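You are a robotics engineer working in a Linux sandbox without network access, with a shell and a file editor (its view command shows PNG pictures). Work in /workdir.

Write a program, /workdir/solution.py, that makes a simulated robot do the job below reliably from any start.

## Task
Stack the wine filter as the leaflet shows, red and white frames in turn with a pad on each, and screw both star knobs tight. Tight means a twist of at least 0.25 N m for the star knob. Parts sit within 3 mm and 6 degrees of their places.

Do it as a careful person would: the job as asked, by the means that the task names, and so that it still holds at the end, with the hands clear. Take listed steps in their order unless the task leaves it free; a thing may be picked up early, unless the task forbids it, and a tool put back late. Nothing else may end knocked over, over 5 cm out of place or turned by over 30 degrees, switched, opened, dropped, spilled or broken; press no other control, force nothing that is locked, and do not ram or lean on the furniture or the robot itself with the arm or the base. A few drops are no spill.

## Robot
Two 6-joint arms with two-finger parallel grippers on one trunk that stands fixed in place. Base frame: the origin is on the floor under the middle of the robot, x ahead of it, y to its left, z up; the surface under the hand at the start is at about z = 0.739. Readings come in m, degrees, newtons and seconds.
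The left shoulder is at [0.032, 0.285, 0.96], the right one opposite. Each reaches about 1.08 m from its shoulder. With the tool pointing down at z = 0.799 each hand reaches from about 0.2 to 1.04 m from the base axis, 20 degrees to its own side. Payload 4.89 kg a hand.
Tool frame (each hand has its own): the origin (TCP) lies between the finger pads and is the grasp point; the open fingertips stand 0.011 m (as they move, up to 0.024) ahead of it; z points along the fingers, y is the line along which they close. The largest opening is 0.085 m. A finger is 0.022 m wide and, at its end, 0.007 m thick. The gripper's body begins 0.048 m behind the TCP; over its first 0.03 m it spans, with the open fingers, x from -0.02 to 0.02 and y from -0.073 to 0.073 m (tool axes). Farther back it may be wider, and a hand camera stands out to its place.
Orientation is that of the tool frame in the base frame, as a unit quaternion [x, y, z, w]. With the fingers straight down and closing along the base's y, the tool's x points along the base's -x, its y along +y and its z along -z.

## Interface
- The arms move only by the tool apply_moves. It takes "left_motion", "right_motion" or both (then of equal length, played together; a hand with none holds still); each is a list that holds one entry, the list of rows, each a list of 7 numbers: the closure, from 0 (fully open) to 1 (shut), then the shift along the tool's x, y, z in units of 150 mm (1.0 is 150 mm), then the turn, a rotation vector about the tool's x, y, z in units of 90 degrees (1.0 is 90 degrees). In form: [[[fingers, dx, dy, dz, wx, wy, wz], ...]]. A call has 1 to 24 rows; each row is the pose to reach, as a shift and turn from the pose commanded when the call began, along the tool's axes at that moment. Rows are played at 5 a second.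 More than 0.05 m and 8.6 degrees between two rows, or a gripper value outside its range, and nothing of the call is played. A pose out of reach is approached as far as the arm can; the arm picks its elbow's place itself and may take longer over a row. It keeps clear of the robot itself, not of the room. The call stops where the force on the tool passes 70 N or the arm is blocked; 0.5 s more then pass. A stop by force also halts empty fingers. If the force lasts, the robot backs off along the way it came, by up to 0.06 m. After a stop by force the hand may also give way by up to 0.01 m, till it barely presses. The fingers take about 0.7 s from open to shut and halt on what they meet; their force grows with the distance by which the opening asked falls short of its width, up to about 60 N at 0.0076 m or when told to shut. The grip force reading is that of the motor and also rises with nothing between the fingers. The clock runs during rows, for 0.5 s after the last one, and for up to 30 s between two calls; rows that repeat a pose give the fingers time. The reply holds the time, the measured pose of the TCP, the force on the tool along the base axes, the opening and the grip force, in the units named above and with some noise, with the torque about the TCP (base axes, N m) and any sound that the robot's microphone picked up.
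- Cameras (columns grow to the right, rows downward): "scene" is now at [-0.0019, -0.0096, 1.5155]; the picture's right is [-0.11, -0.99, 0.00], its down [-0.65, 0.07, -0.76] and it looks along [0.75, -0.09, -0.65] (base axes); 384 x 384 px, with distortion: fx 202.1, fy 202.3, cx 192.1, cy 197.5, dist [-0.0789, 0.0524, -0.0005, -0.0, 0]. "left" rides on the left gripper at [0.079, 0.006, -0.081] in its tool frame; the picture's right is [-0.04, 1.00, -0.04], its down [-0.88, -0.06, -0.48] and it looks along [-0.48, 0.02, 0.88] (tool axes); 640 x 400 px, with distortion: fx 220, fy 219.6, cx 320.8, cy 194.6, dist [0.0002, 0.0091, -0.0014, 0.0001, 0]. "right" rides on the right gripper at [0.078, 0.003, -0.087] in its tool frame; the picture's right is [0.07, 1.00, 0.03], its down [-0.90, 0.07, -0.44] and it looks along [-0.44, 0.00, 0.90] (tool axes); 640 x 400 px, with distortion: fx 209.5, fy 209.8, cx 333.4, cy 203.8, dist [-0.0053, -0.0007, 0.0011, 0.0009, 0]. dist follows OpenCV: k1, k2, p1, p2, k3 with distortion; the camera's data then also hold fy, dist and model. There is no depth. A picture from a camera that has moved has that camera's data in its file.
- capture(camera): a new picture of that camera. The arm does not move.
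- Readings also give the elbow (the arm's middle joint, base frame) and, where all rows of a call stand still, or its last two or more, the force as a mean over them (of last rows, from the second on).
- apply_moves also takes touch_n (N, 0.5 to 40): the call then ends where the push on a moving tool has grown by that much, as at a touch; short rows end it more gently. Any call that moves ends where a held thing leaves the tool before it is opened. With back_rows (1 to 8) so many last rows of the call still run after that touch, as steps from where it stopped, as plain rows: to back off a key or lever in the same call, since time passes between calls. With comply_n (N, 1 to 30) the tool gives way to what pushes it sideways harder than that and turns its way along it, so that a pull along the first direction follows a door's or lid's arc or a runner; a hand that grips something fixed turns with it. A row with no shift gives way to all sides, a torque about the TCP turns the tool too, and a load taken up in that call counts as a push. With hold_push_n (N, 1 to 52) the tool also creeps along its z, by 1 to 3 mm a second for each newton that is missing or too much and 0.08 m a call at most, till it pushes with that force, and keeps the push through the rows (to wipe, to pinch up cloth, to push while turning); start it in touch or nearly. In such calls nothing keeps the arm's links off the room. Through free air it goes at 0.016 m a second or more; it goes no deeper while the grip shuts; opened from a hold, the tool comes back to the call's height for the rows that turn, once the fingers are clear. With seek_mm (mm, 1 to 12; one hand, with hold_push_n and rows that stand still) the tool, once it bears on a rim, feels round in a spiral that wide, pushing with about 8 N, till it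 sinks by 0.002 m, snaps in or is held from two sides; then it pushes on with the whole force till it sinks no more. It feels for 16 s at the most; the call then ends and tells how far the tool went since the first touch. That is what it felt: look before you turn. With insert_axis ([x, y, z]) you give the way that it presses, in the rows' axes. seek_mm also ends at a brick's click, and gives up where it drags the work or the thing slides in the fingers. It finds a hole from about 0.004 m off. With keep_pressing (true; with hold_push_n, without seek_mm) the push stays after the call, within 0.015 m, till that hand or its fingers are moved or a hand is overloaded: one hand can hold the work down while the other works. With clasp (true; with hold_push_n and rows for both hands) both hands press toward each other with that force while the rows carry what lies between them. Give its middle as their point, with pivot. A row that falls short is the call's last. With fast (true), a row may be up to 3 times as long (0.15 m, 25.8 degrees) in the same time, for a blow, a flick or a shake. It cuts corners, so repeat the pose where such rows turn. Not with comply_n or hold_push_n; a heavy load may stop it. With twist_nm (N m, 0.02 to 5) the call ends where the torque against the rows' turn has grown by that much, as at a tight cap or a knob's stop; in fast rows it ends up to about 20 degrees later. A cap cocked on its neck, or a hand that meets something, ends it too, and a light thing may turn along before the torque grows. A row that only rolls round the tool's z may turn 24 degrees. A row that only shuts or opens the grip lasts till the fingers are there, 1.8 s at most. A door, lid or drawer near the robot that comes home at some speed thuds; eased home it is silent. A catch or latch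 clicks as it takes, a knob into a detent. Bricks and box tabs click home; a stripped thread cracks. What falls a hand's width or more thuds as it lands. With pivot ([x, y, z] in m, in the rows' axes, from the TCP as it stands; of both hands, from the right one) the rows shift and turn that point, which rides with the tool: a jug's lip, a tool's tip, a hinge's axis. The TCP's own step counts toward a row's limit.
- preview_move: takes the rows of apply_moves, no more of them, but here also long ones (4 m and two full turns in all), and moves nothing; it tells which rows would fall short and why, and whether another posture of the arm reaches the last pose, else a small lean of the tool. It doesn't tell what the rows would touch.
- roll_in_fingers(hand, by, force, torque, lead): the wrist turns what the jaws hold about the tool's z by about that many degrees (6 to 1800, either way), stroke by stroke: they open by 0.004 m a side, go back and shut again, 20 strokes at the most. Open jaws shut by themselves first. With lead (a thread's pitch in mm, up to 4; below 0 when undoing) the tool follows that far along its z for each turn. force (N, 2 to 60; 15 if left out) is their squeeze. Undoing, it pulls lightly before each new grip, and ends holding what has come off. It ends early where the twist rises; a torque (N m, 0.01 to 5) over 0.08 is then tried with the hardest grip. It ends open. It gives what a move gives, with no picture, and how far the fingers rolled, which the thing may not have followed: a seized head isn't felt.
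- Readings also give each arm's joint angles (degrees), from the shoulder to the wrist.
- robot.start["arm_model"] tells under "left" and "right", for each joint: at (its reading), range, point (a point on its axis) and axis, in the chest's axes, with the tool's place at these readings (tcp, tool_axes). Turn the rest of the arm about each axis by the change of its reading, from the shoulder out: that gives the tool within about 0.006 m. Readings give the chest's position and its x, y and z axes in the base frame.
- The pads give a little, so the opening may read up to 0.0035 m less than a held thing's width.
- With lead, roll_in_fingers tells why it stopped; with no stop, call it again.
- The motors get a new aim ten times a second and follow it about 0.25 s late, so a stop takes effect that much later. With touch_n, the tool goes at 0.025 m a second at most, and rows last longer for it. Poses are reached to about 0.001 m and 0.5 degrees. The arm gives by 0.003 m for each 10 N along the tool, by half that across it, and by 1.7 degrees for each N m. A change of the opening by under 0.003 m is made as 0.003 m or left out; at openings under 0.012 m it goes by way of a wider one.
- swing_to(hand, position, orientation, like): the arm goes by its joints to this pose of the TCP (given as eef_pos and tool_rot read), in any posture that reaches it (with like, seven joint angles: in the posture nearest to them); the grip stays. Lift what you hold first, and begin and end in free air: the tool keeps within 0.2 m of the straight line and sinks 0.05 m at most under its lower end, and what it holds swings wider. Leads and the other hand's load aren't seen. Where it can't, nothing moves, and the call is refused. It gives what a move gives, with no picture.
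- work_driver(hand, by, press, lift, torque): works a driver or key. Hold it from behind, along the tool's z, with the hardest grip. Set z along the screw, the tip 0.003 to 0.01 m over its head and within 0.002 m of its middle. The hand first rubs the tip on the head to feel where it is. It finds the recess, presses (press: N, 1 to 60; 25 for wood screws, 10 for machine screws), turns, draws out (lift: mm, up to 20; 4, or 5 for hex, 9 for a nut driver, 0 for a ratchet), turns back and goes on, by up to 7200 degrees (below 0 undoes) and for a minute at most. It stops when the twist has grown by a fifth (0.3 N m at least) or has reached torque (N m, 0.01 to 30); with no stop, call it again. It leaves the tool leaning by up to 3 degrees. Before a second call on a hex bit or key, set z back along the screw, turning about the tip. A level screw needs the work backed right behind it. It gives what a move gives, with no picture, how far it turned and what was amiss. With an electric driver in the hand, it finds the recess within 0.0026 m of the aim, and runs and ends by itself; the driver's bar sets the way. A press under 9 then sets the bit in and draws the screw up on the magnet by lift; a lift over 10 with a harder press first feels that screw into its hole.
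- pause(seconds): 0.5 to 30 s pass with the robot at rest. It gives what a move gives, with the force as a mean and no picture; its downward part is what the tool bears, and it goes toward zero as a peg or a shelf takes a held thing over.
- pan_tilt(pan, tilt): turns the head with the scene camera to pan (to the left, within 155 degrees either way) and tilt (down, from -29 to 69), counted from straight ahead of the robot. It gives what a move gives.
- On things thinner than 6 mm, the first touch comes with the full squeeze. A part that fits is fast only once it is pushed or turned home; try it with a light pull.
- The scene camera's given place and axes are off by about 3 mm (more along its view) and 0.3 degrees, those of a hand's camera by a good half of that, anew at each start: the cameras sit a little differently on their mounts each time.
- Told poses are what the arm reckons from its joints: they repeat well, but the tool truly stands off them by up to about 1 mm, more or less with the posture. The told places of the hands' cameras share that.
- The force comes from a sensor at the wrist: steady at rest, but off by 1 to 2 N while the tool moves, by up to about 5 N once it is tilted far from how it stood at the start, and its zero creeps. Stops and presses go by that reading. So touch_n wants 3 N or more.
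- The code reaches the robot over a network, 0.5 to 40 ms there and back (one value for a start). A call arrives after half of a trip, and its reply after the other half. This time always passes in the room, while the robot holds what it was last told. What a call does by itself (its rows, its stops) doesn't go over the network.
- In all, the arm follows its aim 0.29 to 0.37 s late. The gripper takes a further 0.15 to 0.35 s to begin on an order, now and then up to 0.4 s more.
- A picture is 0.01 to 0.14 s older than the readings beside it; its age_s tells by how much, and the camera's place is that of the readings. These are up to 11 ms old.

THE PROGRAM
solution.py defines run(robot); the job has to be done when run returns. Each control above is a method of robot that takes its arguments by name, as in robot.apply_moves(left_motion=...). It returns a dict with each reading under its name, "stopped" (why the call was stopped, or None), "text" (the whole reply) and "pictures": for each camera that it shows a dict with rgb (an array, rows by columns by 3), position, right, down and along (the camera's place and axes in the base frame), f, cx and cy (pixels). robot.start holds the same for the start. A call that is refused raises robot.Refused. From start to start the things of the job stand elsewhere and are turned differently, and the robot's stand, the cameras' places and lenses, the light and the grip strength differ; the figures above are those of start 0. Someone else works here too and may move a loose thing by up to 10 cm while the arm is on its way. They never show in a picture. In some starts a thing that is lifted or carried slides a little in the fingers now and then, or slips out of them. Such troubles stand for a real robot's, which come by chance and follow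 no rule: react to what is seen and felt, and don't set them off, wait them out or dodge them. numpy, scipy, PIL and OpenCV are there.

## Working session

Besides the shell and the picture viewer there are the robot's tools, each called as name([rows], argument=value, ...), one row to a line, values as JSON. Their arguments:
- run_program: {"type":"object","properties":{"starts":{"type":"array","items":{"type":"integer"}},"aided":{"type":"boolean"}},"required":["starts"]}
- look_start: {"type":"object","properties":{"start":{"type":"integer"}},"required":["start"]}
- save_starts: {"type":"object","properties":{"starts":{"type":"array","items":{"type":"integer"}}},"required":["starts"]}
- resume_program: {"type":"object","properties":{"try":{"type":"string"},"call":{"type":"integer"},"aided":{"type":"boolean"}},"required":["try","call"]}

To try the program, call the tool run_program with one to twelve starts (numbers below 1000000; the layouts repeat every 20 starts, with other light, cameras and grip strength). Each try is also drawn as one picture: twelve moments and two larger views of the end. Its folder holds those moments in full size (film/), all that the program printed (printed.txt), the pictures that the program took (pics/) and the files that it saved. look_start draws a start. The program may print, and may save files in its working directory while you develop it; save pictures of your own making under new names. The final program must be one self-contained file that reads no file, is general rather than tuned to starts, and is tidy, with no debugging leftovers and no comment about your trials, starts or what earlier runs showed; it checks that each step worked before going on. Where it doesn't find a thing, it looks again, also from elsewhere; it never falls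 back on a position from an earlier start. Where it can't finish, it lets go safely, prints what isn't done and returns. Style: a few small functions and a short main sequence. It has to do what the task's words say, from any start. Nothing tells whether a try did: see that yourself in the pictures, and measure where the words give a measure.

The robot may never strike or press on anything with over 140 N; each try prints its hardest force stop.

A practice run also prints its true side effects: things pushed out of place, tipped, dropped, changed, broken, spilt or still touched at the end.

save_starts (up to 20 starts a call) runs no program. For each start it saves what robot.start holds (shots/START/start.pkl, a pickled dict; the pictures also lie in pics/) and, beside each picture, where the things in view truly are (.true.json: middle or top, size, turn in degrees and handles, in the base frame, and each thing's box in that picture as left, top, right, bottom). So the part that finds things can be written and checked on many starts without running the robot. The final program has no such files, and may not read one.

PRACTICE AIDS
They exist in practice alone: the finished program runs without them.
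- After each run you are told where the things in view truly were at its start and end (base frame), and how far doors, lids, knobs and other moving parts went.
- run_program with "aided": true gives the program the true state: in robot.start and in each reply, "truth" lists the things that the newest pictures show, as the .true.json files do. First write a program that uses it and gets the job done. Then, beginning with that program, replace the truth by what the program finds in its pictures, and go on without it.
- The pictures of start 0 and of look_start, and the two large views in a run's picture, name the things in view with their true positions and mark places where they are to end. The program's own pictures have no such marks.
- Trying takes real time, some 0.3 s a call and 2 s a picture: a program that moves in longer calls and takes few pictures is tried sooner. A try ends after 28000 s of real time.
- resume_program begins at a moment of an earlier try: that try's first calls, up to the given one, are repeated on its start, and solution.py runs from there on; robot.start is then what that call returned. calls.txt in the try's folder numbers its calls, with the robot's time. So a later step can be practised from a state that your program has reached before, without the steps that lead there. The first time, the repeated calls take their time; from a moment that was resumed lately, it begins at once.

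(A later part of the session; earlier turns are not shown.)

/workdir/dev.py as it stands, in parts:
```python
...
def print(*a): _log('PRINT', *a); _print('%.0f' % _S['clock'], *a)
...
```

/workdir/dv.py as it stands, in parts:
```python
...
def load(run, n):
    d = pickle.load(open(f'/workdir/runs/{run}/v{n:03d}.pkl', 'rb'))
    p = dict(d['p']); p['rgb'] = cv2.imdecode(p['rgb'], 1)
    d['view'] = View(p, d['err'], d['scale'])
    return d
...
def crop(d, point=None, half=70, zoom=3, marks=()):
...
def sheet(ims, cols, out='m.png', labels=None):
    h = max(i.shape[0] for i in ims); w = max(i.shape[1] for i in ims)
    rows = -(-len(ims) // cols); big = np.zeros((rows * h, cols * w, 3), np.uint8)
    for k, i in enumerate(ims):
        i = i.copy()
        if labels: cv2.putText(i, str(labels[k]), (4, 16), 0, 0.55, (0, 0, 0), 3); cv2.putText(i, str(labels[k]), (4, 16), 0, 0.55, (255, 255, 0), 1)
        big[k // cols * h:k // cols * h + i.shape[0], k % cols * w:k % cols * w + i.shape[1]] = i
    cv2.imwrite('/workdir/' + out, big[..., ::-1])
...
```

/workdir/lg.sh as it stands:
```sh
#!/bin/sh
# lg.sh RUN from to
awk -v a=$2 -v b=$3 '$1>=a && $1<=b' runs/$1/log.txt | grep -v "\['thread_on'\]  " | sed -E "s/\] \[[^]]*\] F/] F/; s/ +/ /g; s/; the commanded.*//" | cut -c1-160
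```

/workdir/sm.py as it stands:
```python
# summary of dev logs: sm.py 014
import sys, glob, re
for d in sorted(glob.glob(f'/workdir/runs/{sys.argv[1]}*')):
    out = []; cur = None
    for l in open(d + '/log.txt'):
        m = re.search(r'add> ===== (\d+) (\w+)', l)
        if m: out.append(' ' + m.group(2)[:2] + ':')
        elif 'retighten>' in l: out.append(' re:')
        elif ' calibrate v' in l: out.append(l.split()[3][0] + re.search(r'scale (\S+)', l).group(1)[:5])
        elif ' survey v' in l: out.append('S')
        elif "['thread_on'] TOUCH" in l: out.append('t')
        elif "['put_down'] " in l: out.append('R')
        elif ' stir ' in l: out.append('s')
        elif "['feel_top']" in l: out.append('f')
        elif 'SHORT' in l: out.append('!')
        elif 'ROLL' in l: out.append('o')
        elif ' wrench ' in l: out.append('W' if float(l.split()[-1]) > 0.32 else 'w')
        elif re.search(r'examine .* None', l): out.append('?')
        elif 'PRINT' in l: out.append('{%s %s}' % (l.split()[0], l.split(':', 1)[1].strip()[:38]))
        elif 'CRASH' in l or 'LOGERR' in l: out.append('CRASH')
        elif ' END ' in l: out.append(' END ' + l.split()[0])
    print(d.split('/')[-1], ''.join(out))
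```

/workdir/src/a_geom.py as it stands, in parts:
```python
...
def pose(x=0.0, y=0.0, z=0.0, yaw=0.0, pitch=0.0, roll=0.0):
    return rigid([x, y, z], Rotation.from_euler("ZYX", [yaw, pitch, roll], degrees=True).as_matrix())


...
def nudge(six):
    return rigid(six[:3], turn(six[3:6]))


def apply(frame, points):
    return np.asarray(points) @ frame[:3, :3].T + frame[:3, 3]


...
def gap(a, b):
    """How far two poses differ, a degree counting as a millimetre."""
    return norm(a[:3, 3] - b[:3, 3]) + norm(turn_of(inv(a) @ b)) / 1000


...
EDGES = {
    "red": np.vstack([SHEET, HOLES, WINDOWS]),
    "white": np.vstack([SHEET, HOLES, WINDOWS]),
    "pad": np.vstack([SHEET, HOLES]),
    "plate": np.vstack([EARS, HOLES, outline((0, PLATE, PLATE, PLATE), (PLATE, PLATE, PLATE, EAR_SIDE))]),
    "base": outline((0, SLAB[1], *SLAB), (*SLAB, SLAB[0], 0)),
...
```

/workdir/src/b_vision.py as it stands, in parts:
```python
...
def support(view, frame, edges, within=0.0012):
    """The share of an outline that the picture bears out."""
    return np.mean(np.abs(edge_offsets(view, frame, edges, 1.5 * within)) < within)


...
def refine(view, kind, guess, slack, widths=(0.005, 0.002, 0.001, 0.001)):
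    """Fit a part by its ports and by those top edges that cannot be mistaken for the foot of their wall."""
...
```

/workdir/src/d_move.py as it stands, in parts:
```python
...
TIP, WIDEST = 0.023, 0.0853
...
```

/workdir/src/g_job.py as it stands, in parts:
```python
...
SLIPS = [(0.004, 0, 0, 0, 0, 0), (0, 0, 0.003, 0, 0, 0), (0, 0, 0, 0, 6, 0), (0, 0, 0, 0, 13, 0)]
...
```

run_program(starts=[62,63,64,76], aided=true)

```text
start 62: the program ran to its end; ended at 1634 s after 651 calls; force stops 0; side effects: none; picture: runs/019_start62/film.png
truly, at the start (base frame, m): red filter frame middle [0.485, 0.377, 0.756], turned 16.0 degrees; filter pad middle [0.574, 0.218, 0.764], turned -5.0 degrees; white filter frame middle [0.78, -0.367, 0.756], turned 74.0 degrees; filter pad middle [0.613, -0.197, 0.764], turned 0.0 degrees; red filter frame middle [0.758, 0.373, 0.759], turned 91.0 degrees; filter pad middle [0.725, 0.233, 0.764], turned -169.0 degrees; white filter frame middle [0.568, -0.391, 0.754], turned 178.0 degrees; filter pad middle [0.765, -0.183, 0.764], turned -153.0 degrees; pressure plate middle [0.764, 0.007, 0.765], turned -43.0 degrees; washer middle [0.664, 0.149, 0.762], turned 128.0 degrees; washer middle [0.688, -0.101, 0.762], turned 87.0 degrees; star knob middle [0.519, 0.0, 0.756], turned -58.0 degrees; star knob middle [0.505, -0.075, 0.759], turned 99.0 degrees; filter base middle [0.628, 0.016, 0.804], turned -84.0 degrees; grey plastic board middle [0.67, 0.02, 0.753], turned -84.0 degrees; wine filter leaflet middle [0.931, 0.078, 0.876], turned -81.0 degrees
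truly, at the end (base frame, m): red filter frame middle [0.637, 0.012, 0.776], turned -90.0 degrees; filter pad middle [0.638, 0.012, 0.783], turned 91.0 degrees; white filter frame middle [0.637, 0.012, 0.791], turned 90.0 degrees; filter pad middle [0.637, 0.012, 0.798], turned 90.0 degrees; red filter frame middle [0.636, 0.013, 0.806], turned -89.0 degrees; filter pad middle [0.638, 0.01, 0.813], turned -89.0 degrees; white filter frame middle [0.637, 0.012, 0.821], turned -89.0 degrees; filter pad middle [0.637, 0.012, 0.828], turned 90.0 degrees; pressure plate middle [0.638, 0.012, 0.843], turned -89.0 degrees; star knob middle [0.638, -0.041, 0.853], turned 175.0 degrees; star knob middle [0.636, 0.064, 0.853], turned 71.0 degrees
199 white frame: the grasp missed
265 white frame: it left the fingers
721 star knob: it has shifted in the fingers
1212 star knob: it has shifted in the fingers

start 63: the program ran to its end; ended at 1124 s after 403 calls; force stops 0; side effects: none; picture: runs/019_start63/film.png
truly, at the start (base frame, m): red filter frame middle [0.639, 0.539, 0.752], turned -46.0 degrees; filter pad middle [0.672, 0.39, 0.758], turned -9.0 degrees; white filter frame middle [1.01, -0.156, 0.748], turned -77.0 degrees; filter pad middle [0.728, -0.027, 0.758], turned -16.0 degrees; red filter frame middle [0.822, 0.593, 0.75], turned 42.0 degrees; filter pad middle [0.824, 0.421, 0.758], turned 11.0 degrees; white filter frame middle [0.752, -0.169, 0.752], turned -164.0 degrees; filter pad middle [0.89, -0.006, 0.758], turned 12.0 degrees; pressure plate middle [0.878, 0.129, 0.759], turned -87.0 degrees; washer middle [0.773, 0.322, 0.755], turned -74.0 degrees; washer middle [0.809, 0.068, 0.755], turned -99.0 degrees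; star knob middle [0.673, 0.311, 0.759], turned -144.0 degrees; star knob middle [0.669, 0.044, 0.759], turned -142.0 degrees; filter base middle [0.736, 0.19, 0.798], turned -81.0 degrees; grey plastic board middle [0.779, 0.197, 0.746], turned -81.0 degrees
truly, at the end (base frame, m): red filter frame middle [0.748, 0.192, 0.769], turned -82.0 degrees; filter pad middle [0.749, 0.192, 0.777], turned 98.0 degrees; white filter frame middle [0.748, 0.192, 0.815], turned 97.0 degrees; filter pad middle [0.748, 0.193, 0.792], turned 98.0 degrees; red filter frame middle [0.749, 0.192, 0.8], turned -82.0 degrees; filter pad middle [0.748, 0.192, 0.808], turned 98.0 degrees; white filter frame middle [0.748, 0.192, 0.785], turned 97.0 degrees; filter pad middle [0.749, 0.192, 0.823], turned -83.0 degrees; pressure plate middle [0.747, 0.192, 0.837], turned -83.0 degrees; washer middle [0.755, 0.139, 0.834], turned -73.0 degrees; star knob middle [0.755, 0.139, 0.848], turned 78.0 degrees; star knob middle [0.741, 0.244, 0.848], turned 77.0 degrees

start 64: the program ran to its end; ended at 1477 s after 553 calls; force stops 0; side effects: none; picture: runs/019_start64/film.png
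truly, at the start (base frame, m): red filter frame middle [0.788, 0.316, 0.752], turned -107.0 degrees; filter pad middle [0.751, 0.141, 0.761], turned -34.0 degrees; white filter frame middle [0.83, -0.433, 0.755], turned 32.0 degrees; filter pad middle [0.688, -0.276, 0.761], turned -15.0 degrees; red filter frame middle [0.965, 0.306, 0.751], turned 110.0 degrees; filter pad middle [0.902, 0.119, 0.761], turned 163.0 degrees; white filter frame middle [0.693, -0.418, 0.755], turned 179.0 degrees; filter pad middle [0.842, -0.303, 0.761], turned -24.0 degrees; pressure plate middle [0.887, -0.077, 0.762], turned -63.0 degrees; washer middle [0.825, 0.04, 0.758], turned 67.0 degrees; washer middle [0.784, -0.206, 0.758], turned -99.0 degrees; star knob middle [0.879, 0.026, 0.762], turned 28.0 degrees; star knob middle [0.669, -0.191, 0.762], turned 29.0 degrees; filter base middle [0.75, -0.072, 0.801], turned -99.0 degrees; grey plastic board middle [0.794, -0.079, 0.749], turned -99.0 degrees
truly, at the end (base frame, m): red filter frame middle [0.76, -0.073, 0.772], turned 82.0 degrees; filter pad middle [0.761, -0.074, 0.795], turned -99.0 degrees; white filter frame middle [0.761, -0.074, 0.819], turned 82.0 degrees; filter pad middle [0.761, -0.074, 0.78], turned -99.0 degrees; red filter frame middle [0.761, -0.073, 0.803], turned 82.0 degrees; filter pad middle [0.762, -0.074, 0.826], turned -99.0 degrees; white filter frame middle [0.761, -0.073, 0.788], turned -99.0 degrees; filter pad middle [0.761, -0.073, 0.811], turned -98.0 degrees; pressure plate middle [0.761, -0.073, 0.841], turned -99.0 degrees; washer middle [0.769, -0.021, 0.837], turned 50.0 degrees; washer middle [0.753, -0.126, 0.837], turned -99.0 degrees; star knob middle [0.769, -0.021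, 0.851], turned -31.0 degrees; star knob middle [0.753, -0.126, 0.851], turned -158.0 degrees
139 red frame: it left the fingers
652 star knob: it left the fingers
698 star knob: it left the fingers

start 76: the program ran to its end; ended at 1370 s after 554 calls; force stops 0; side effects: none; picture: runs/019_start76/film.png
truly, at the start (base frame, m): red filter frame middle [0.708, 0.233, 0.748], turned -63.0 degrees; filter pad middle [0.781, 0.075, 0.756], turned -162.0 degrees; white filter frame middle [0.929, -0.537, 0.747], turned -92.0 degrees; filter pad middle [0.756, -0.341, 0.756], turned 163.0 degrees; red filter frame middle [0.963, 0.25, 0.747], turned 91.0 degrees; filter pad middle [0.94, 0.066, 0.756], turned 162.0 degrees; white filter frame middle [0.762, -0.476, 0.75], turned 100.0 degrees; filter pad middle [0.913, -0.353, 0.756], turned 170.0 degrees; pressure plate middle [0.935, -0.211, 0.757], turned 126.0 degrees; washer middle [0.86, -0.017, 0.753], turned 79.0 degrees; washer middle [0.848, -0.267, 0.753], turned -94.0 degrees; star knob middle [0.745, -0.008, 0.757], turned -103.0 degrees; star knob middle [0.663, -0.177, 0.748], turned -168.0 degrees
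truly, at the end (base frame, m): red filter frame middle [0.813, -0.137, 0.768], turned -94.0 degrees; white filter frame middle [0.813, -0.138, 0.815], turned 86.0 degrees; filter pad middle [0.813, -0.138, 0.776], turned 86.0 degrees; red filter frame middle [0.813, -0.139, 0.799], turned -94.0 degrees; white filter frame middle [0.813, -0.137, 0.783], turned -94.0 degrees; pressure plate middle [0.814, -0.137, 0.838], turned 86.0 degrees; star knob middle [0.817, -0.084, 0.848], turned 140.0 degrees; star knob middle [0.809, -0.192, 0.848], turned 70.0 degrees
truly, parts that move: red gift box left inner wall turns from 90 (shut) to 0 (open) degrees: 0 at the start, 0 to 0 on the way, 0 at the end; red gift box left front ear turns from 90 (shut) to 0 (open) degrees: -0 at the start, -0 to -0 on the way, -0 at the end
143 red frame: it left the fingers
581 pressure plate: it left the fingers
694 star knob: it has shifted in the fingers
1004 star knob: the grasp missed
```

```bash
cd /workdir; python3 sm.py 019; grep -h "PRINT" runs/019*/log.txt; grep -h TEXT runs/019*/log.txt | cut -c1-200 | head -30
```

```text
019_start62 l1.000S re: pa: wh:{199.1 the grasp missed}?R{265.3 it left the fingers} pa: re:s pa: wh:SRs pa: pl: wa: wa: kn:t{720.7 it has shifted in the fingers}RfttooowowoWf kn:Rtttttttttt{1211.9 it has shifted in the fingers}RftooowowoWf re:W re:W END 1634.4
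019_start63 l1.012S re: pa: wh: pa:s re: pa: wh:R pa: pl: wa: wa:tt kn:toooWf kn:toooWf re:W re:W END 1124.3
019_start64 r1.020S re:{139.3 it left the fingers}R pa: wh: pa: re:R pa: wh: pa: pl: wa: wa: kn:{652.3 it left the fingers}f?{698.0 it left the fingers}f?RRtooowoWf kn:?RtooowoWf re:W re:W END 1477.3
019_start76 r1.039S re:{142.6 it left the fingers} pa: wh: pa:R re:Rs pa: wh: pa: pl:{581.2 it left the fingers} wa: wa: kn:t{693.9 it has shifted in the fingers}RfooowoWf kn:?{1004.0 the grasp missed}f?SoowoWf re:W re:W END 1370.0
 199.1   PRINT white frame: the grasp missed
 265.3   PRINT white frame: it left the fingers
 720.7   PRINT star knob: it has shifted in the fingers
1211.9   PRINT star knob: it has shifted in the fingers
 139.3   PRINT red frame: it left the fingers
 652.3   PRINT star knob: it left the fingers
 698.0   PRINT star knob: it left the fingers
 142.6   PRINT red frame: it left the fingers
 581.2   PRINT pressure plate: it left the fingers
 693.9   PRINT star knob: it has shifted in the fingers
1004.0   PRINT star knob: the grasp missed
 652.3    TEXT ['heard: thud']
```

View /workdir/runs/019_start62/film.png

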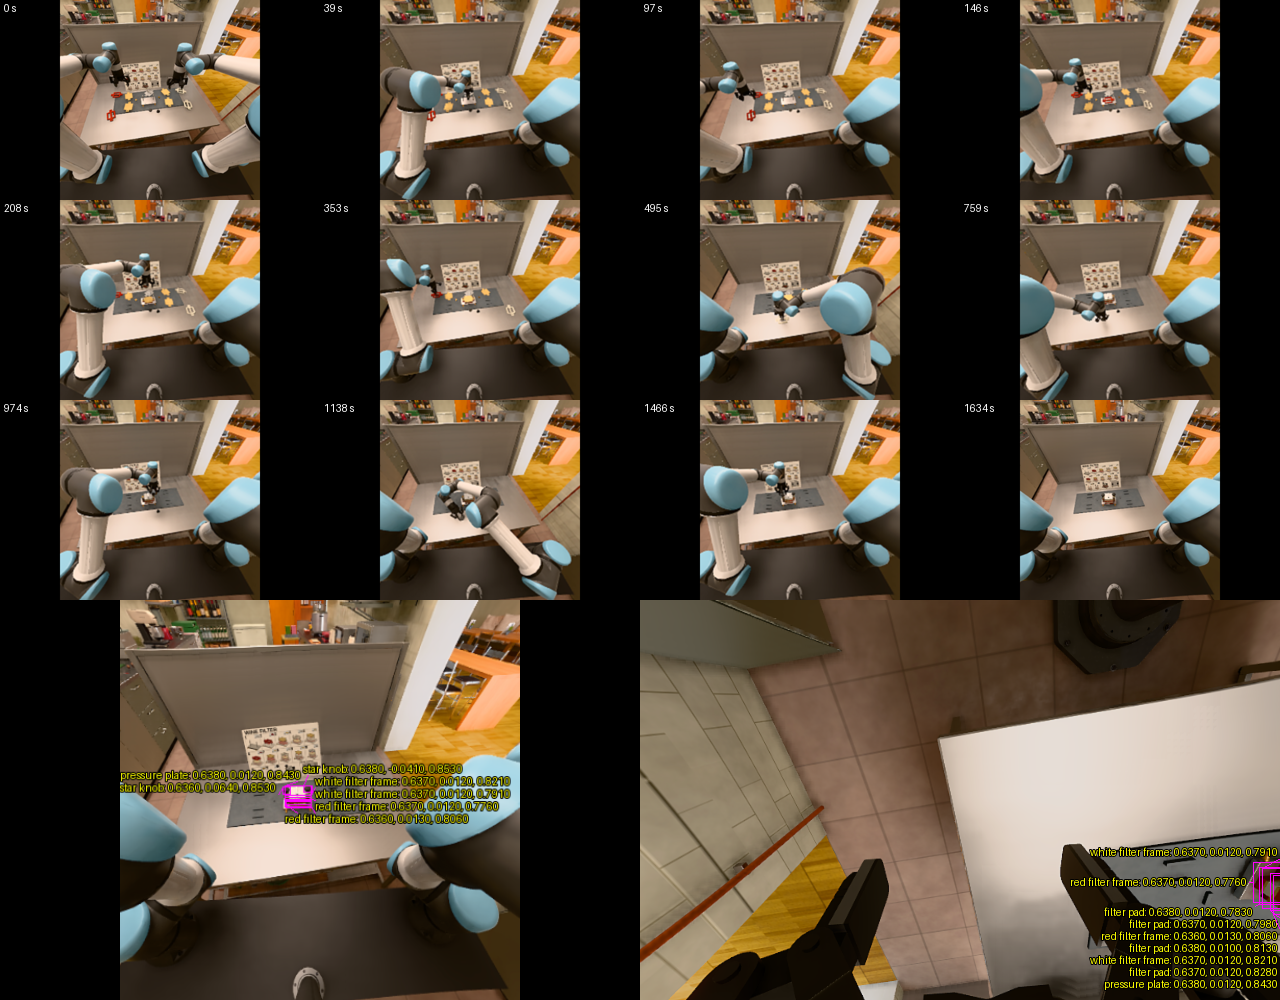

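```bash
cd /workdir && grep -E "find_barbs|PRINT|wrench " runs/019_start62/log.txt | cut -c1-120 | tail -42; ./lg.sh 019_start62 640 900 | cut -c1-150
```

```text
 144.2     find_barbs v24 [-0.23  0.33 -0.01]
 181.1     find_barbs v28 [ 0.    0.23 -0.02]
 199.1   PRINT white frame: the grasp missed
 207.8     find_barbs v30 [-0.18  0.41  0.1 ]
 265.3   PRINT white frame: it left the fingers
 268.9     find_barbs v34 [-0.17  0.23  0.01]
 306.6     find_barbs v38 [-0.27  0.41  0.03]
 343.4     find_barbs v42 [-0.09  0.1   0.04]
 391.2     find_barbs v46 [-0.38  0.12  0.01]
 425.2     find_barbs v50 [-0.19  0.32  0.04]
 550.0     find_barbs v67 [-0.3   0.16  0.13]
 604.4     find_barbs v71 [-0.07  0.27  0.07]
 631.8     find_barbs v75 [-0.37  0.22  0.08]
 663.4     find_barbs v81 [-0.27  0.31  0.09]
 693.7     find_barbs v87 [-0.03  0.11  0.05]
 720.7   PRINT star knob: it has shifted in the fingers
 735.1    find_barbs v93 [-0.23 -0.05 -0.28]
1006.6    wrench 0.0
1051.8    wrench 0.0
1091.5    wrench 1.0
1096.1    find_barbs v100 [ 1.08  0.87 -0.17]
1097.9    find_barbs v101 [ 0.06  1.07 -0.03]
1099.6    find_barbs v102 [-0.15 -0.99  0.07]
1211.9   PRINT star knob: it has shifted in the fingers
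1225.7    find_barbs v120 [1.75 1.81 0.78]
1227.4    find_barbs v121 [-0.17  1.21  0.18]
1229.2    find_barbs v122 [-0.09 -1.34 -0.1 ]
1498.0    wrench 0.0
1545.0    wrench 0.0
1582.7    wrench 1.0
1586.8    find_barbs v128 [ 0.94 -4.26 -5.05]
1588.6    find_barbs v129 [-0.02  1.34  0.09]
1590.3    find_barbs v130 [-0.11 -1.39  0.09]
1612.9   wrench 1.0
1627.9   wrench 1.0
 646.0 . l ['pick'] [-129.9 38.3 10.7] lag [-0.2 -0.3 -0.1] F [-0.2 -0.1 0.6] w 0.0353
 648.5 pick 0.0221 [ 0. 0. -0.]
 652.8 see_held v79 [ 0.2 0.16 0. -0. 0. -0. ] at [51.57 -0.29 98.6 ] yaw 0.03 tilt 0.1
 657.0 see_held v80 [-0.15 -0.09 0. -0. -0. -0. ] at [52.19 0.56 80.4 ] yaw 0.03 tilt 0.1
 658.7 . l ['lower'] [52.4 0.4 91.3] lag [ 0.1 0.2 -0.2] F [-0.3 0.4 0.3] w 0.0221
 663.4 find_barbs v81 [-0.27 0.31 0.09]
 663.4 see_fitted v81 [-0.28 0.28 0. 0. 0. 0. ]
 663.4 add> ===== 10 washer cpu 91
 669.4 examine v84 washer [122.1 37.2 -7.5 0. 0. 0. ] -> [121.9 37.5 -6.9 0. 0. 0. ]
 669.4 plan left cost 2 tip [ 0. 0. -5.] lean 0 place None
 677.0 . l ['pick'] [121.4 38. 11.1] lag [-0.6 0.5 0. ] F [-0.5 0.2 0.3] w 0.0347
 679.1 pick 0.0224 [ 0. -0. 0.]
 683.1 see_held v85 [ 0.12 0.31 0. 0. -0. -0. ] at [-52.7 -0.85 98.3 ] yaw -0.08 tilt 0.3
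 687.4 see_held v86 [ 0.44 -0.02 0. 0. 0. 0. ] at [-52.5 0.19 80.4 ] yaw -0.08 tilt 0.3
 689.0 . l ['lower'] [-51.9 0.9 92. ] lag [0. 0.6 0.5] F [-0.5 0.3 0.3] w 0.0224
 693.7 find_barbs v87 [-0.03 0.11 0.05]
 693.7 see_fitted v87 [0.51 0.03 0. 0. 0. 0. ]
 693.7 add> ===== 11 knob cpu 95
 700.5 examine v90 knob [ 4.9 -121.4 -8.2 0. 0. 86.2] -> [ 4.5 -120.3 -8.2 0. 0. 86.2]
 700.5 plan left cost 1 tip [ 0. 0. -6.] lean 0 place None
 710.1 . l ['pick'] [ 4.8 -120.1 8.2] lag [ 0.3 0.2 -0.1] F [-0.3 0.3 0.4] w 0.044
 712.1 pick 0.0308 [-0. -0. 0.]
 716.2 see_held v91 [ 0. -0. 0. 0. 0. -0.] at [ 52.17 0.29 114.4 ] yaw 59.81 tilt 0.1
 720.7 . l ['thread_on'] TOUCH [ 52.6 0.6 113.3] lag [0.6 0.6 0. ] F [-0.2 -0.4 -0.5] w 0.0308
 720.7 PRINT star knob: it has shifted in the fingers
 729.2 . l ['put_down'] TOUCH [ -79.8 -209.6 8.3] lag [0.2 0.4 0. ] F [0. 0.2 0.6] w 0.0308
 735.1 find_barbs v93 [-0.23 -0.05 -0.28]
 741.9 . l ['feel_top'] [ 52.1 0.1 113.5] lag [ 0. 0.1 -0.4] F [-0.2 0.3 0. ] w 0.0
 741.9 feel_top -5.4
 751.1 examine v96 knob [ -80. -210. -8.2 0. 0. 122. ] -> [ -79.9 -210.8 -8.2 0. 0. 122.2]
 751.1 plan left cost 0 tip [ 0. 0. -6.] lean 0 place None
 759.3 . l ['pick'] [ -80.3 -211.1 8.2] lag [-0.4 -0.3 -0.1] F [-0.2 0.3 0. ] w 0.0437
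 761.4 pick 0.0308 [ 0. -0. 0.]
 765.6 see_held v97 [0. 0. 0. 0. 0. 0.] at [ 51.37 0.21 113.7 ] yaw 60.06 tilt 0.0
 769.0 . l ['thread_on'] TOUCH [ 51.4 0. 118.4] lag [-0.7 0. 0. ] F [0. 0. 0.3] w 0.0308
 769.0 see_held v98 [0. 0. 0. 0. 0. 0.] at [ 51.34 -0.03 101.9 ] yaw 60.06 tilt 0.1
 774.1 . l ['thread_on'] TOUCH [ 51.6 -0.4 113.4] lag [ 0.1 -0.3 0. ] F [-0.1 0.6 -0.4] w 0.0308
 774.1 see_held v99 [0. 0. 0. 0. 0. 0.] at [51.53 -0.43 96.9 ] yaw 59.95 tilt 0.3
 776.1 . l ['start_thread'] TOUCH [ 51.6 -0.4 113.4] lag [ 0.1 -0.3 0. ] F [0. 0.1 0.1] w 0.0308
 780.2 . l ['start_thread'] [ 51.7 1.3 112.9] lag [-0.6 0.7 1. ] F [-2.4 3.2 2.3] w 0.0308 T [-0.07 0. 0.05] yaw 35.7
 844.1 ROLL ['fingers rolled: 840.0', 'strokes: 6'] [ 52. 0.8 111.8 -0. -0.3 -59.7] [ 0.1 0.1 -0.2] [-0.03 0.05 -0.02] 0.0456
```

```bash
cd /workdir && cat dv.py; ./lg.sh 019_start62 1545 1630 | cut -c1-150
```

```text
# dev helpers: load views saved by dev.py
import glob, pickle, sys
for f in sorted(glob.glob('/workdir/src/*.py')): exec(open(f).read())
np.set_printoptions(suppress=True, linewidth=200, precision=2)
def load(run, n):
    d = pickle.load(open(f'/workdir/runs/{run}/v{n:03d}.pkl', 'rb'))
    p = dict(d['p']); p['rgb'] = cv2.imdecode(p['rgb'], 1)
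    d['view'] = View(p, d['err'], d['scale'])
    return d
def six(m): return None if m is None else np.r_[m[:3, 3] * 1000, turn_of(m)].round(2)
def crop(d, point=None, half=70, zoom=3, marks=()):
    v = d['view']; im = np.uint8(v.rgb)
    if point is None:
        return cv2.resize(im, None, fx=zoom, fy=zoom, interpolation=cv2.INTER_CUBIC)
    c = np.round(v.pixels(np.asarray(point)))
    im = cv2.getRectSubPix(im, (2 * half + 1, 2 * half + 1), tuple(map(float, c)))
    im = cv2.resize(im, None, fx=zoom, fy=zoom, interpolation=cv2.INTER_CUBIC)
    for pts, col in marks:
        for u in v.pixels(np.asarray(pts)):
            cv2.circle(im, tuple(np.int32(np.round(((u - c + half + 0.5) * zoom - 0.5) * 8))), 8, col, -1, cv2.LINE_AA, 3)
    return im
def sheet(ims, cols, out='m.png', labels=None):
    h = max(i.shape[0] for i in ims); w = max(i.shape[1] for i in ims)
    rows = -(-len(ims) // cols); big = np.zeros((rows * h, cols * w, 3), np.uint8)
    for k, i in enumerate(ims):
        i = i.copy()
        if labels: cv2.putText(i, str(labels[k]), (4, 16), 0, 0.55, (0, 0, 0), 3); cv2.putText(i, str(labels[k]), (4, 16), 0, 0.55, (255, 255, 0), 1)
        big[k // cols * h:k // cols * h + i.shape[0], k % cols * w:k % cols * w + i.shape[1]] = i
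    cv2.imwrite('/workdir/' + out, big[..., ::-1])
if __name__ == '__main__':
    # dv.py run mode(full|base|tip) cols zoom n n n
    run, mode, cols, zoom = sys.argv[1], sys.argv[2], int(sys.argv[3]), float(sys.argv[4])
    ns = [int(a) for a in sys.argv[5:]]; ims = []
    for n in ns:
        d = load(run, n)
        ims.append(crop(d, None if mode == 'full' else apply(d['base'], [0, 0, 0.05]) if mode == 'base' else apply(d['tcp'], [0, 0, 0.02]), 110 if mode == 'base' else 60, zoom))
    sheet(ims, cols, labels=ns)
1545.0 . l ['wrench'] [-52.8 -0.2 111.2] lag [-0.3 -0.4 0. ] F [ 0.4 0.9 -0.6] w 0.0476
1545.0 wrench 0.0
1557.9 STOP the twist at the wrist rose to the torque asked for
1557.9 ROLL ['fingers rolled: 0.0', 'strokes: 2', 'stopped: the twist at the wrist rose to the torque asked for'] [-52.2 0.1 111.6 0.2 -0.2 58.5] [ 0.
1559.4 wrench> yaw 156.6
1561.2 . l ['wrench'] [-52.2 0.1 111.8] lag [0. 0. 0.2] F [ 3.3 -0.6 -0.8] w 0.0353
1563.0 . l ['wrench'] [-51.5 0.3 111.7] lag [ 0.7 0.2 10.1] F [-0.3 -1.7 20.4] w 0.0353
1564.9 . l ['wrench'] [-51.2 1. 111.6] lag [ 1.1 0.9 10. ] F [ 3.1 -4.5 20.6] w 0.0353 T [ 0.33 -0.03 -0.06] yaw 152.8
1566.3 . l ['wrench'] [-51.2 1.3 111.5] lag [1. 1.2 9.9] F [ 2.4 -4.4 20.8] w 0.0353 T [ 0.26 0.09 -0.08] yaw 148.9
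1567.8 . l ['wrench'] [-51.2 1. 111.4] lag [1. 0.9 9.8] F [-0.8 2.6 18.7] w 0.0353 T [-0.95 0.83 0.35] yaw 144.9
1569.7 . l ['wrench'] [-51.3 1.1 111.3] lag [0.9 1. 9.7] F [ 1.2 2.7 18.9] w 0.0353 T [-0.77 0.63 0.37] yaw 140.8
1571.1 . l ['wrench'] [-51.2 0.8 111.2] lag [1.1 0.7 9.6] F [ 0.9 -2. 20.6] w 0.0353 T [ 0.84 -0.65 -0.09] yaw 136.9
1572.5 . l ['wrench'] [-51.5 1.1 111.1] lag [0.7 1. 9.5] F [ 0.4 3.7 19.2] w 0.0353 T [-0.8 0.96 0.35] yaw 133.0
1574.8 . l ['wrench'] [-51.1 1.1 111.1] lag [1.1 1. 9.5] F [ 1.2 -4.5 23.6] w 0.0353 T [-0.08 0.34 0.07] yaw 128.9
1576.2 . l ['wrench'] [-51.2 1.3 111.2] lag [1. 1.2 9.6] F [-0.1 -1.9 22.7] w 0.0353 T [-0.36 0.85 0.31] yaw 125.1
1577.6 . l ['wrench'] [-51.3 1.3 111.2] lag [0.9 1.2 9.6] F [ 1.2 0.6 22.1] w 0.0353 T [-0.62 0.99 0.36] yaw 121.0
1579.0 . l ['wrench'] [-51.4 1.2 111.2] lag [0.8 1.1 9.6] F [ 1.3 4.2 16.4] w 0.0353 T [ 0.06 -0.2 0.38] yaw 117.1
1580.5 . l ['wrench'] [-51.9 0.5 111.1] lag [ 0.3 0.4 -0.1] F [ 4.6 -0.6 0.7] w 0.0353
1582.7 . l ['wrench'] [-52. 0.2 111.1] lag [ 0.2 0.1 -0.1] F [ 0.7 1. -0.8] w 0.0484
1582.7 wrench 1.0
1586.8 find_barbs v128 [ 0.94 -4.26 -5.05]
1588.6 find_barbs v129 [-0.02 1.34 0.09]
1590.3 find_barbs v130 [-0.11 -1.39 0.09]
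1596.3 . l ['feel_top'] TOUCH [-52.2 0.4 118.8] lag [-0.2 0.3 -0. ] F [0.5 0.8 0.6] w 0.0
1596.3 feel_top -0.1
1596.3 retighten> =====
1601.2 . l ['retighten'] [ 51.8 0.1 105.6] lag [-0.2 0.1 -0.3] F [ 0.2 0.7 -0.2] w 0.0479
1601.2 wrench> yaw 101.1
1603.3 . l ['wrench'] [ 51.8 0.1 105.9] lag [-0.2 0.1 0. ] F [ 0.2 3.5 -0.4] w 0.0353
1605.1 . l ['wrench'] [ 51.9 0.4 105.9] lag [-0.1 0.4 10. ] F [-1.5 -3.2 20.1] w 0.0353
1607.3 . l ['wrench'] [ 51.9 0.6 105.8] lag [-0.1 0.6 9.9] F [-2.3 -2.8 21.4] w 0.0353 T [0.35 0.1 0.36] yaw 97.9
1608.8 . l ['wrench'] [ 51.9 0.6 105.8] lag [-0.1 0.6 9.9] F [-1.6 -0.5 20. ] w 0.0353 T [0.34 0.73 0.4 ] yaw 93.7
1610.2 . l ['wrench'] [ 51.9 0.1 105.8] lag [-0.1 0.1 0. ] F [ 1.9 2.3 -0.3] w 0.0353
1612.9 . l ['wrench'] [ 52. -0. 105.8] lag [-0.1 -0. 0. ] F [ 0.4 0.9 -0.5] w 0.0484
1612.9 wrench 1.0
1612.9 retighten> =====
1618.0 . l ['retighten'] [-52.2 0. 106.6] lag [-0.2 0.1 0.7] F [ 0.6 0.9 -0.2] w 0.0484
1618.0 wrench> yaw 111.8
1619.8 . l ['wrench'] [-52. 0. 106.9] lag [0.1 0. 1. ] F [ 1. -3.4 4.7] w 0.0356
1621.6 . l ['wrench'] [-52. 1. 106.6] lag [ 0. 1. 10.7] F [-1.8 1.1 22. ] w 0.0356
1623.5 . l ['wrench'] [-51.8 1.6 106.6] lag [ 0.3 1.6 10.7] F [-2.9 -1.9 23.6] w 0.0356 T [ 0.18 -0.39 0.21] yaw 108.4
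1624.8 STOP stopped in row 4 (left hand): the torque grew by the amount asked
1624.8 . l ['wrench'] TOUCH [-51.7 1.4 106.6] lag [0. 0. 0.] F [-1.7 -1.9 3.2] w 0.0356 T [-0.23 -0.02 -0.04] yaw 106.4
1625.7 . l ['wrench'] [-51.7 1.1 106.6] lag [-0. -0.3 0. ] F [-0.7 3.1 -0.6] w 0.0356
1627.9 . l ['wrench'] [-51.7 1.2 106.6] lag [-0. -0.2 0. ] F [ 0.5 0.9 -1. ] w 0.0476
1627.9 wrench 1.0
```

```bash
cd /workdir && ./lg.sh 019_start62 1150 1215 | cut -c1-150; ./lg.sh 019_start76 680 700 | cut -c1-150
```

```text
1156.9 examine v108 knob [ -80.5 -211.1 -8.2 -0. 0. 38.1] -> [ -80.8 -212. -8.2 0. 0. 98.3]
1156.9 plan left cost 1 tip [ 0. 0. -6.] lean 0 place None
1165.8 . l ['pick'] [ -81.2 -212.2 9.1] lag [-0.4 -0.2 0.8] F [ 0.4 0.6 -0.1] w 0.0437
1167.8 pick 0.0308 [ 0. -0. -0.]
1171.9 see_held v109 [ 0. 0. 0. -0. -0. 0.] at [-51.69 0.16 114.2 ] yaw 59.96 tilt 0.3
1175.4 . l ['thread_on'] TOUCH [-52.6 -0.4 118.7] lag [-0.6 -0.4 0. ] F [-1.5 -0.1 0.1] w 0.0308
1175.4 see_held v110 [ 0. 0. 0. -0. -0. 0.] at [-52.6 -0.4 102.2] yaw 60.07 tilt 0.1
1179.4 . l ['thread_on'] TOUCH [-52.2 -0.2 118.7] lag [ 0.5 -0. 0. ] F [0.2 0.4 0.1] w 0.0308
1179.4 see_held v111 [ 0. 0. 0. -0. -0. 0.] at [-52.18 -0.17 102.2 ] yaw 59.96 tilt 0.0
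1183.3 . l ['thread_on'] TOUCH [-51.6 1.1 118.7] lag [-0.1 0.4 0. ] F [ 0. 0.2 -0.1] w 0.0308
1183.3 see_held v112 [ 0. 0. 0. -0. -0. 0.] at [-51.65 1.08 102.2 ] yaw 59.96 tilt 0.0
1187.6 . l ['thread_on'] TOUCH [-52. 0. 118.8] lag [-0. 1. 0.] F [0.3 1.2 0. ] w 0.0308
1187.6 see_held v113 [ 0. 0. 0. -0. -0. 0.] at [-51.96 0.01 102.3 ] yaw 59.96 tilt 0.0
1191.6 . l ['thread_on'] TOUCH [-52. -0.7 118.7] lag [ 0. -0.7 0. ] F [-0.4 0.4 -0.5] w 0.0308
1191.6 see_held v114 [ 0. 0. 0. -0. -0. 0.] at [-52.03 -0.69 102.2 ] yaw 59.96 tilt 0.0
1195.5 . l ['thread_on'] TOUCH [-51.9 -0.4 118.7] lag [ 0.7 -0.3 0. ] F [ 0.3 0.9 -0.1] w 0.0308
1195.5 see_held v115 [ 0. 0. 0. -0. -0. 0.] at [-51.9 -0.4 102.2] yaw 59.96 tilt 0.0
1199.3 . l ['thread_on'] TOUCH [-51.3 1.2 118.6] lag [0.2 0.5 0. ] F [ 0.3 2.3 -0.5] w 0.0308
1199.3 see_held v116 [ 0. 0. 0. -0. -0. 0.] at [-51.33 1.18 102.1 ] yaw 60.07 tilt 0.1
1203.5 . l ['thread_on'] TOUCH [-51.9 -0.3 118.7] lag [0. 0.7 0. ] F [-0. 1.6 -0.5] w 0.0308
1203.5 see_held v117 [ 0. 0. 0. -0. -0. 0.] at [-51.89 -0.3 102.2 ] yaw 60.07 tilt 0.0
1207.7 . l ['thread_on'] TOUCH [-52.4 0.8 118.9] lag [ 0.6 -0. 0. ] F [-0.1 0.1 -0.4] w 0.0308
1207.7 see_held v118 [ 0. 0. 0. -0. -0. 0.] at [-52.39 0.75 102.4 ] yaw 59.96 tilt 0.0
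1211.9 . l ['thread_on'] TOUCH [-50.8 0.5 118.8] lag [-0.1 0.4 0. ] F [ 1.1 1.2 -3.2] w 0.0308
1211.9 PRINT star knob: it has shifted in the fingers
 683.9 . r ['pick'] [ 48.2 -147.8 7.7] lag [-0.1 -0.4 -0.3] F [0.3 0.1 0.6] w 0.0453
 686.5 pick 0.032 [-0. -0. 0.]
 690.2 see_held v79 [-0. -0. 0. -0. 0. 0.] at [ 53.23 -0.16 118.5 ] yaw -60.03 tilt 0.2
 693.9 . r ['thread_on'] TOUCH [ 54.6 -0.2 120.1] lag [ 0.6 -0.2 0. ] F [ 4.4 -2. 1.2] w 0.032
 693.9 PRINT star knob: it has shifted in the fingers
```

```bash
cd /workdir && cat > t27.py <<'EOF'
from dv import *
def test(run, n):
    d = load(run, n); view = d['view']; kind, held = d['held']; tcp = d['tcp']; tips = pose(z=TIP)
    slack = [0.002, 0.002, 0, 0, 4 * (kind == "knob"), 0]
    slips = [pose()] + [nudge(sign * np.array(slip)) for slip in SLIPS for sign in (1, -1)]
    fits = [refine(view, kind, tcp @ tips @ slip @ inv(tips) @ held, slack) for slip in slips]
    sc = [support(view, fit, EDGES[kind], 0.0007) for fit in fits]
    print(run, n, np.round(sc, 2), [round(gap(f, tcp @ held) * 1000, 1) for f in fits])
    b = fits[int(np.argmax(np.array(sc) + 0.06 * (np.arange(9) == 0)))]
    return crop(d, apply(tcp, [0, 0, 0.02]), 55, 4, [(apply(tcp @ held, EDGES[kind][:, 0] * view.scale), (0, 255, 0)), (apply(b, EDGES[kind][:, 0] * view.scale), (255, 0, 0))])
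L = [('019_start62', 91), ('019_start62', 92), ('019_start62', 118), ('019_start62', 119), ('019_start76', 79), ('019_start76', 80)]
sheet([test(*a) for a in L], 3, labels=L)
EOF
python3 t27.py
```

```text
019_start62 91 [0.85 0.85 0.85 0.85 0.88 0.85 0.85 0.85 0.88] [np.float64(2.0), np.float64(2.1), np.float64(2.0), np.float64(10.0), np.float64(7.1), np.float64(1.7), np.float64(2.4), np.float64(1.4), np.float64(2.9)]
019_start62 92 [0.85 0.79 0.82 0.79 0.82 0.79 0.76 0.79 0.76] [np.float64(7.4), np.float64(1.9), np.float64(1.9), np.float64(9.0), np.float64(8.6), np.float64(1.6), np.float64(11.0), np.float64(3.2), np.float64(13.0)]
019_start62 118 [0.61 0.61 0.3  0.91 0.36 0.76 0.64 0.73 0.76] [np.float64(7.6), np.float64(7.5), np.float64(2.1), np.float64(6.9), np.float64(10.3), np.float64(12.3), np.float64(6.0), np.float64(15.6), np.float64(5.9)]
019_start62 119 [0.79 0.61 0.3  0.88 0.58 0.76 0.64 0.73 0.64] [np.float64(11.3), np.float64(5.7), np.float64(4.1), np.float64(7.4), np.float64(6.5), np.float64(12.4), np.float64(4.8), np.float64(15.0), np.float64(6.2)]
019_start76 79 [0.73 0.76 0.42 0.91 0.27 0.67 0.76 0.64 0.67] [np.float64(9.6), np.float64(9.7), np.float64(7.9), np.float64(5.8), np.float64(7.1), np.float64(10.6), np.float64(8.9), np.float64(15.6), np.float64(5.1)]
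019_start76 80 [0.94 0.76 0.27 0.97 0.64 0.85 0.94 0.7  0.79] [np.float64(9.6), np.float64(5.1), np.float64(8.0), np.float64(5.4), np.float64(11.1), np.float64(10.6), np.float64(8.8), np.float64(14.3), np.float64(6.8)]
```

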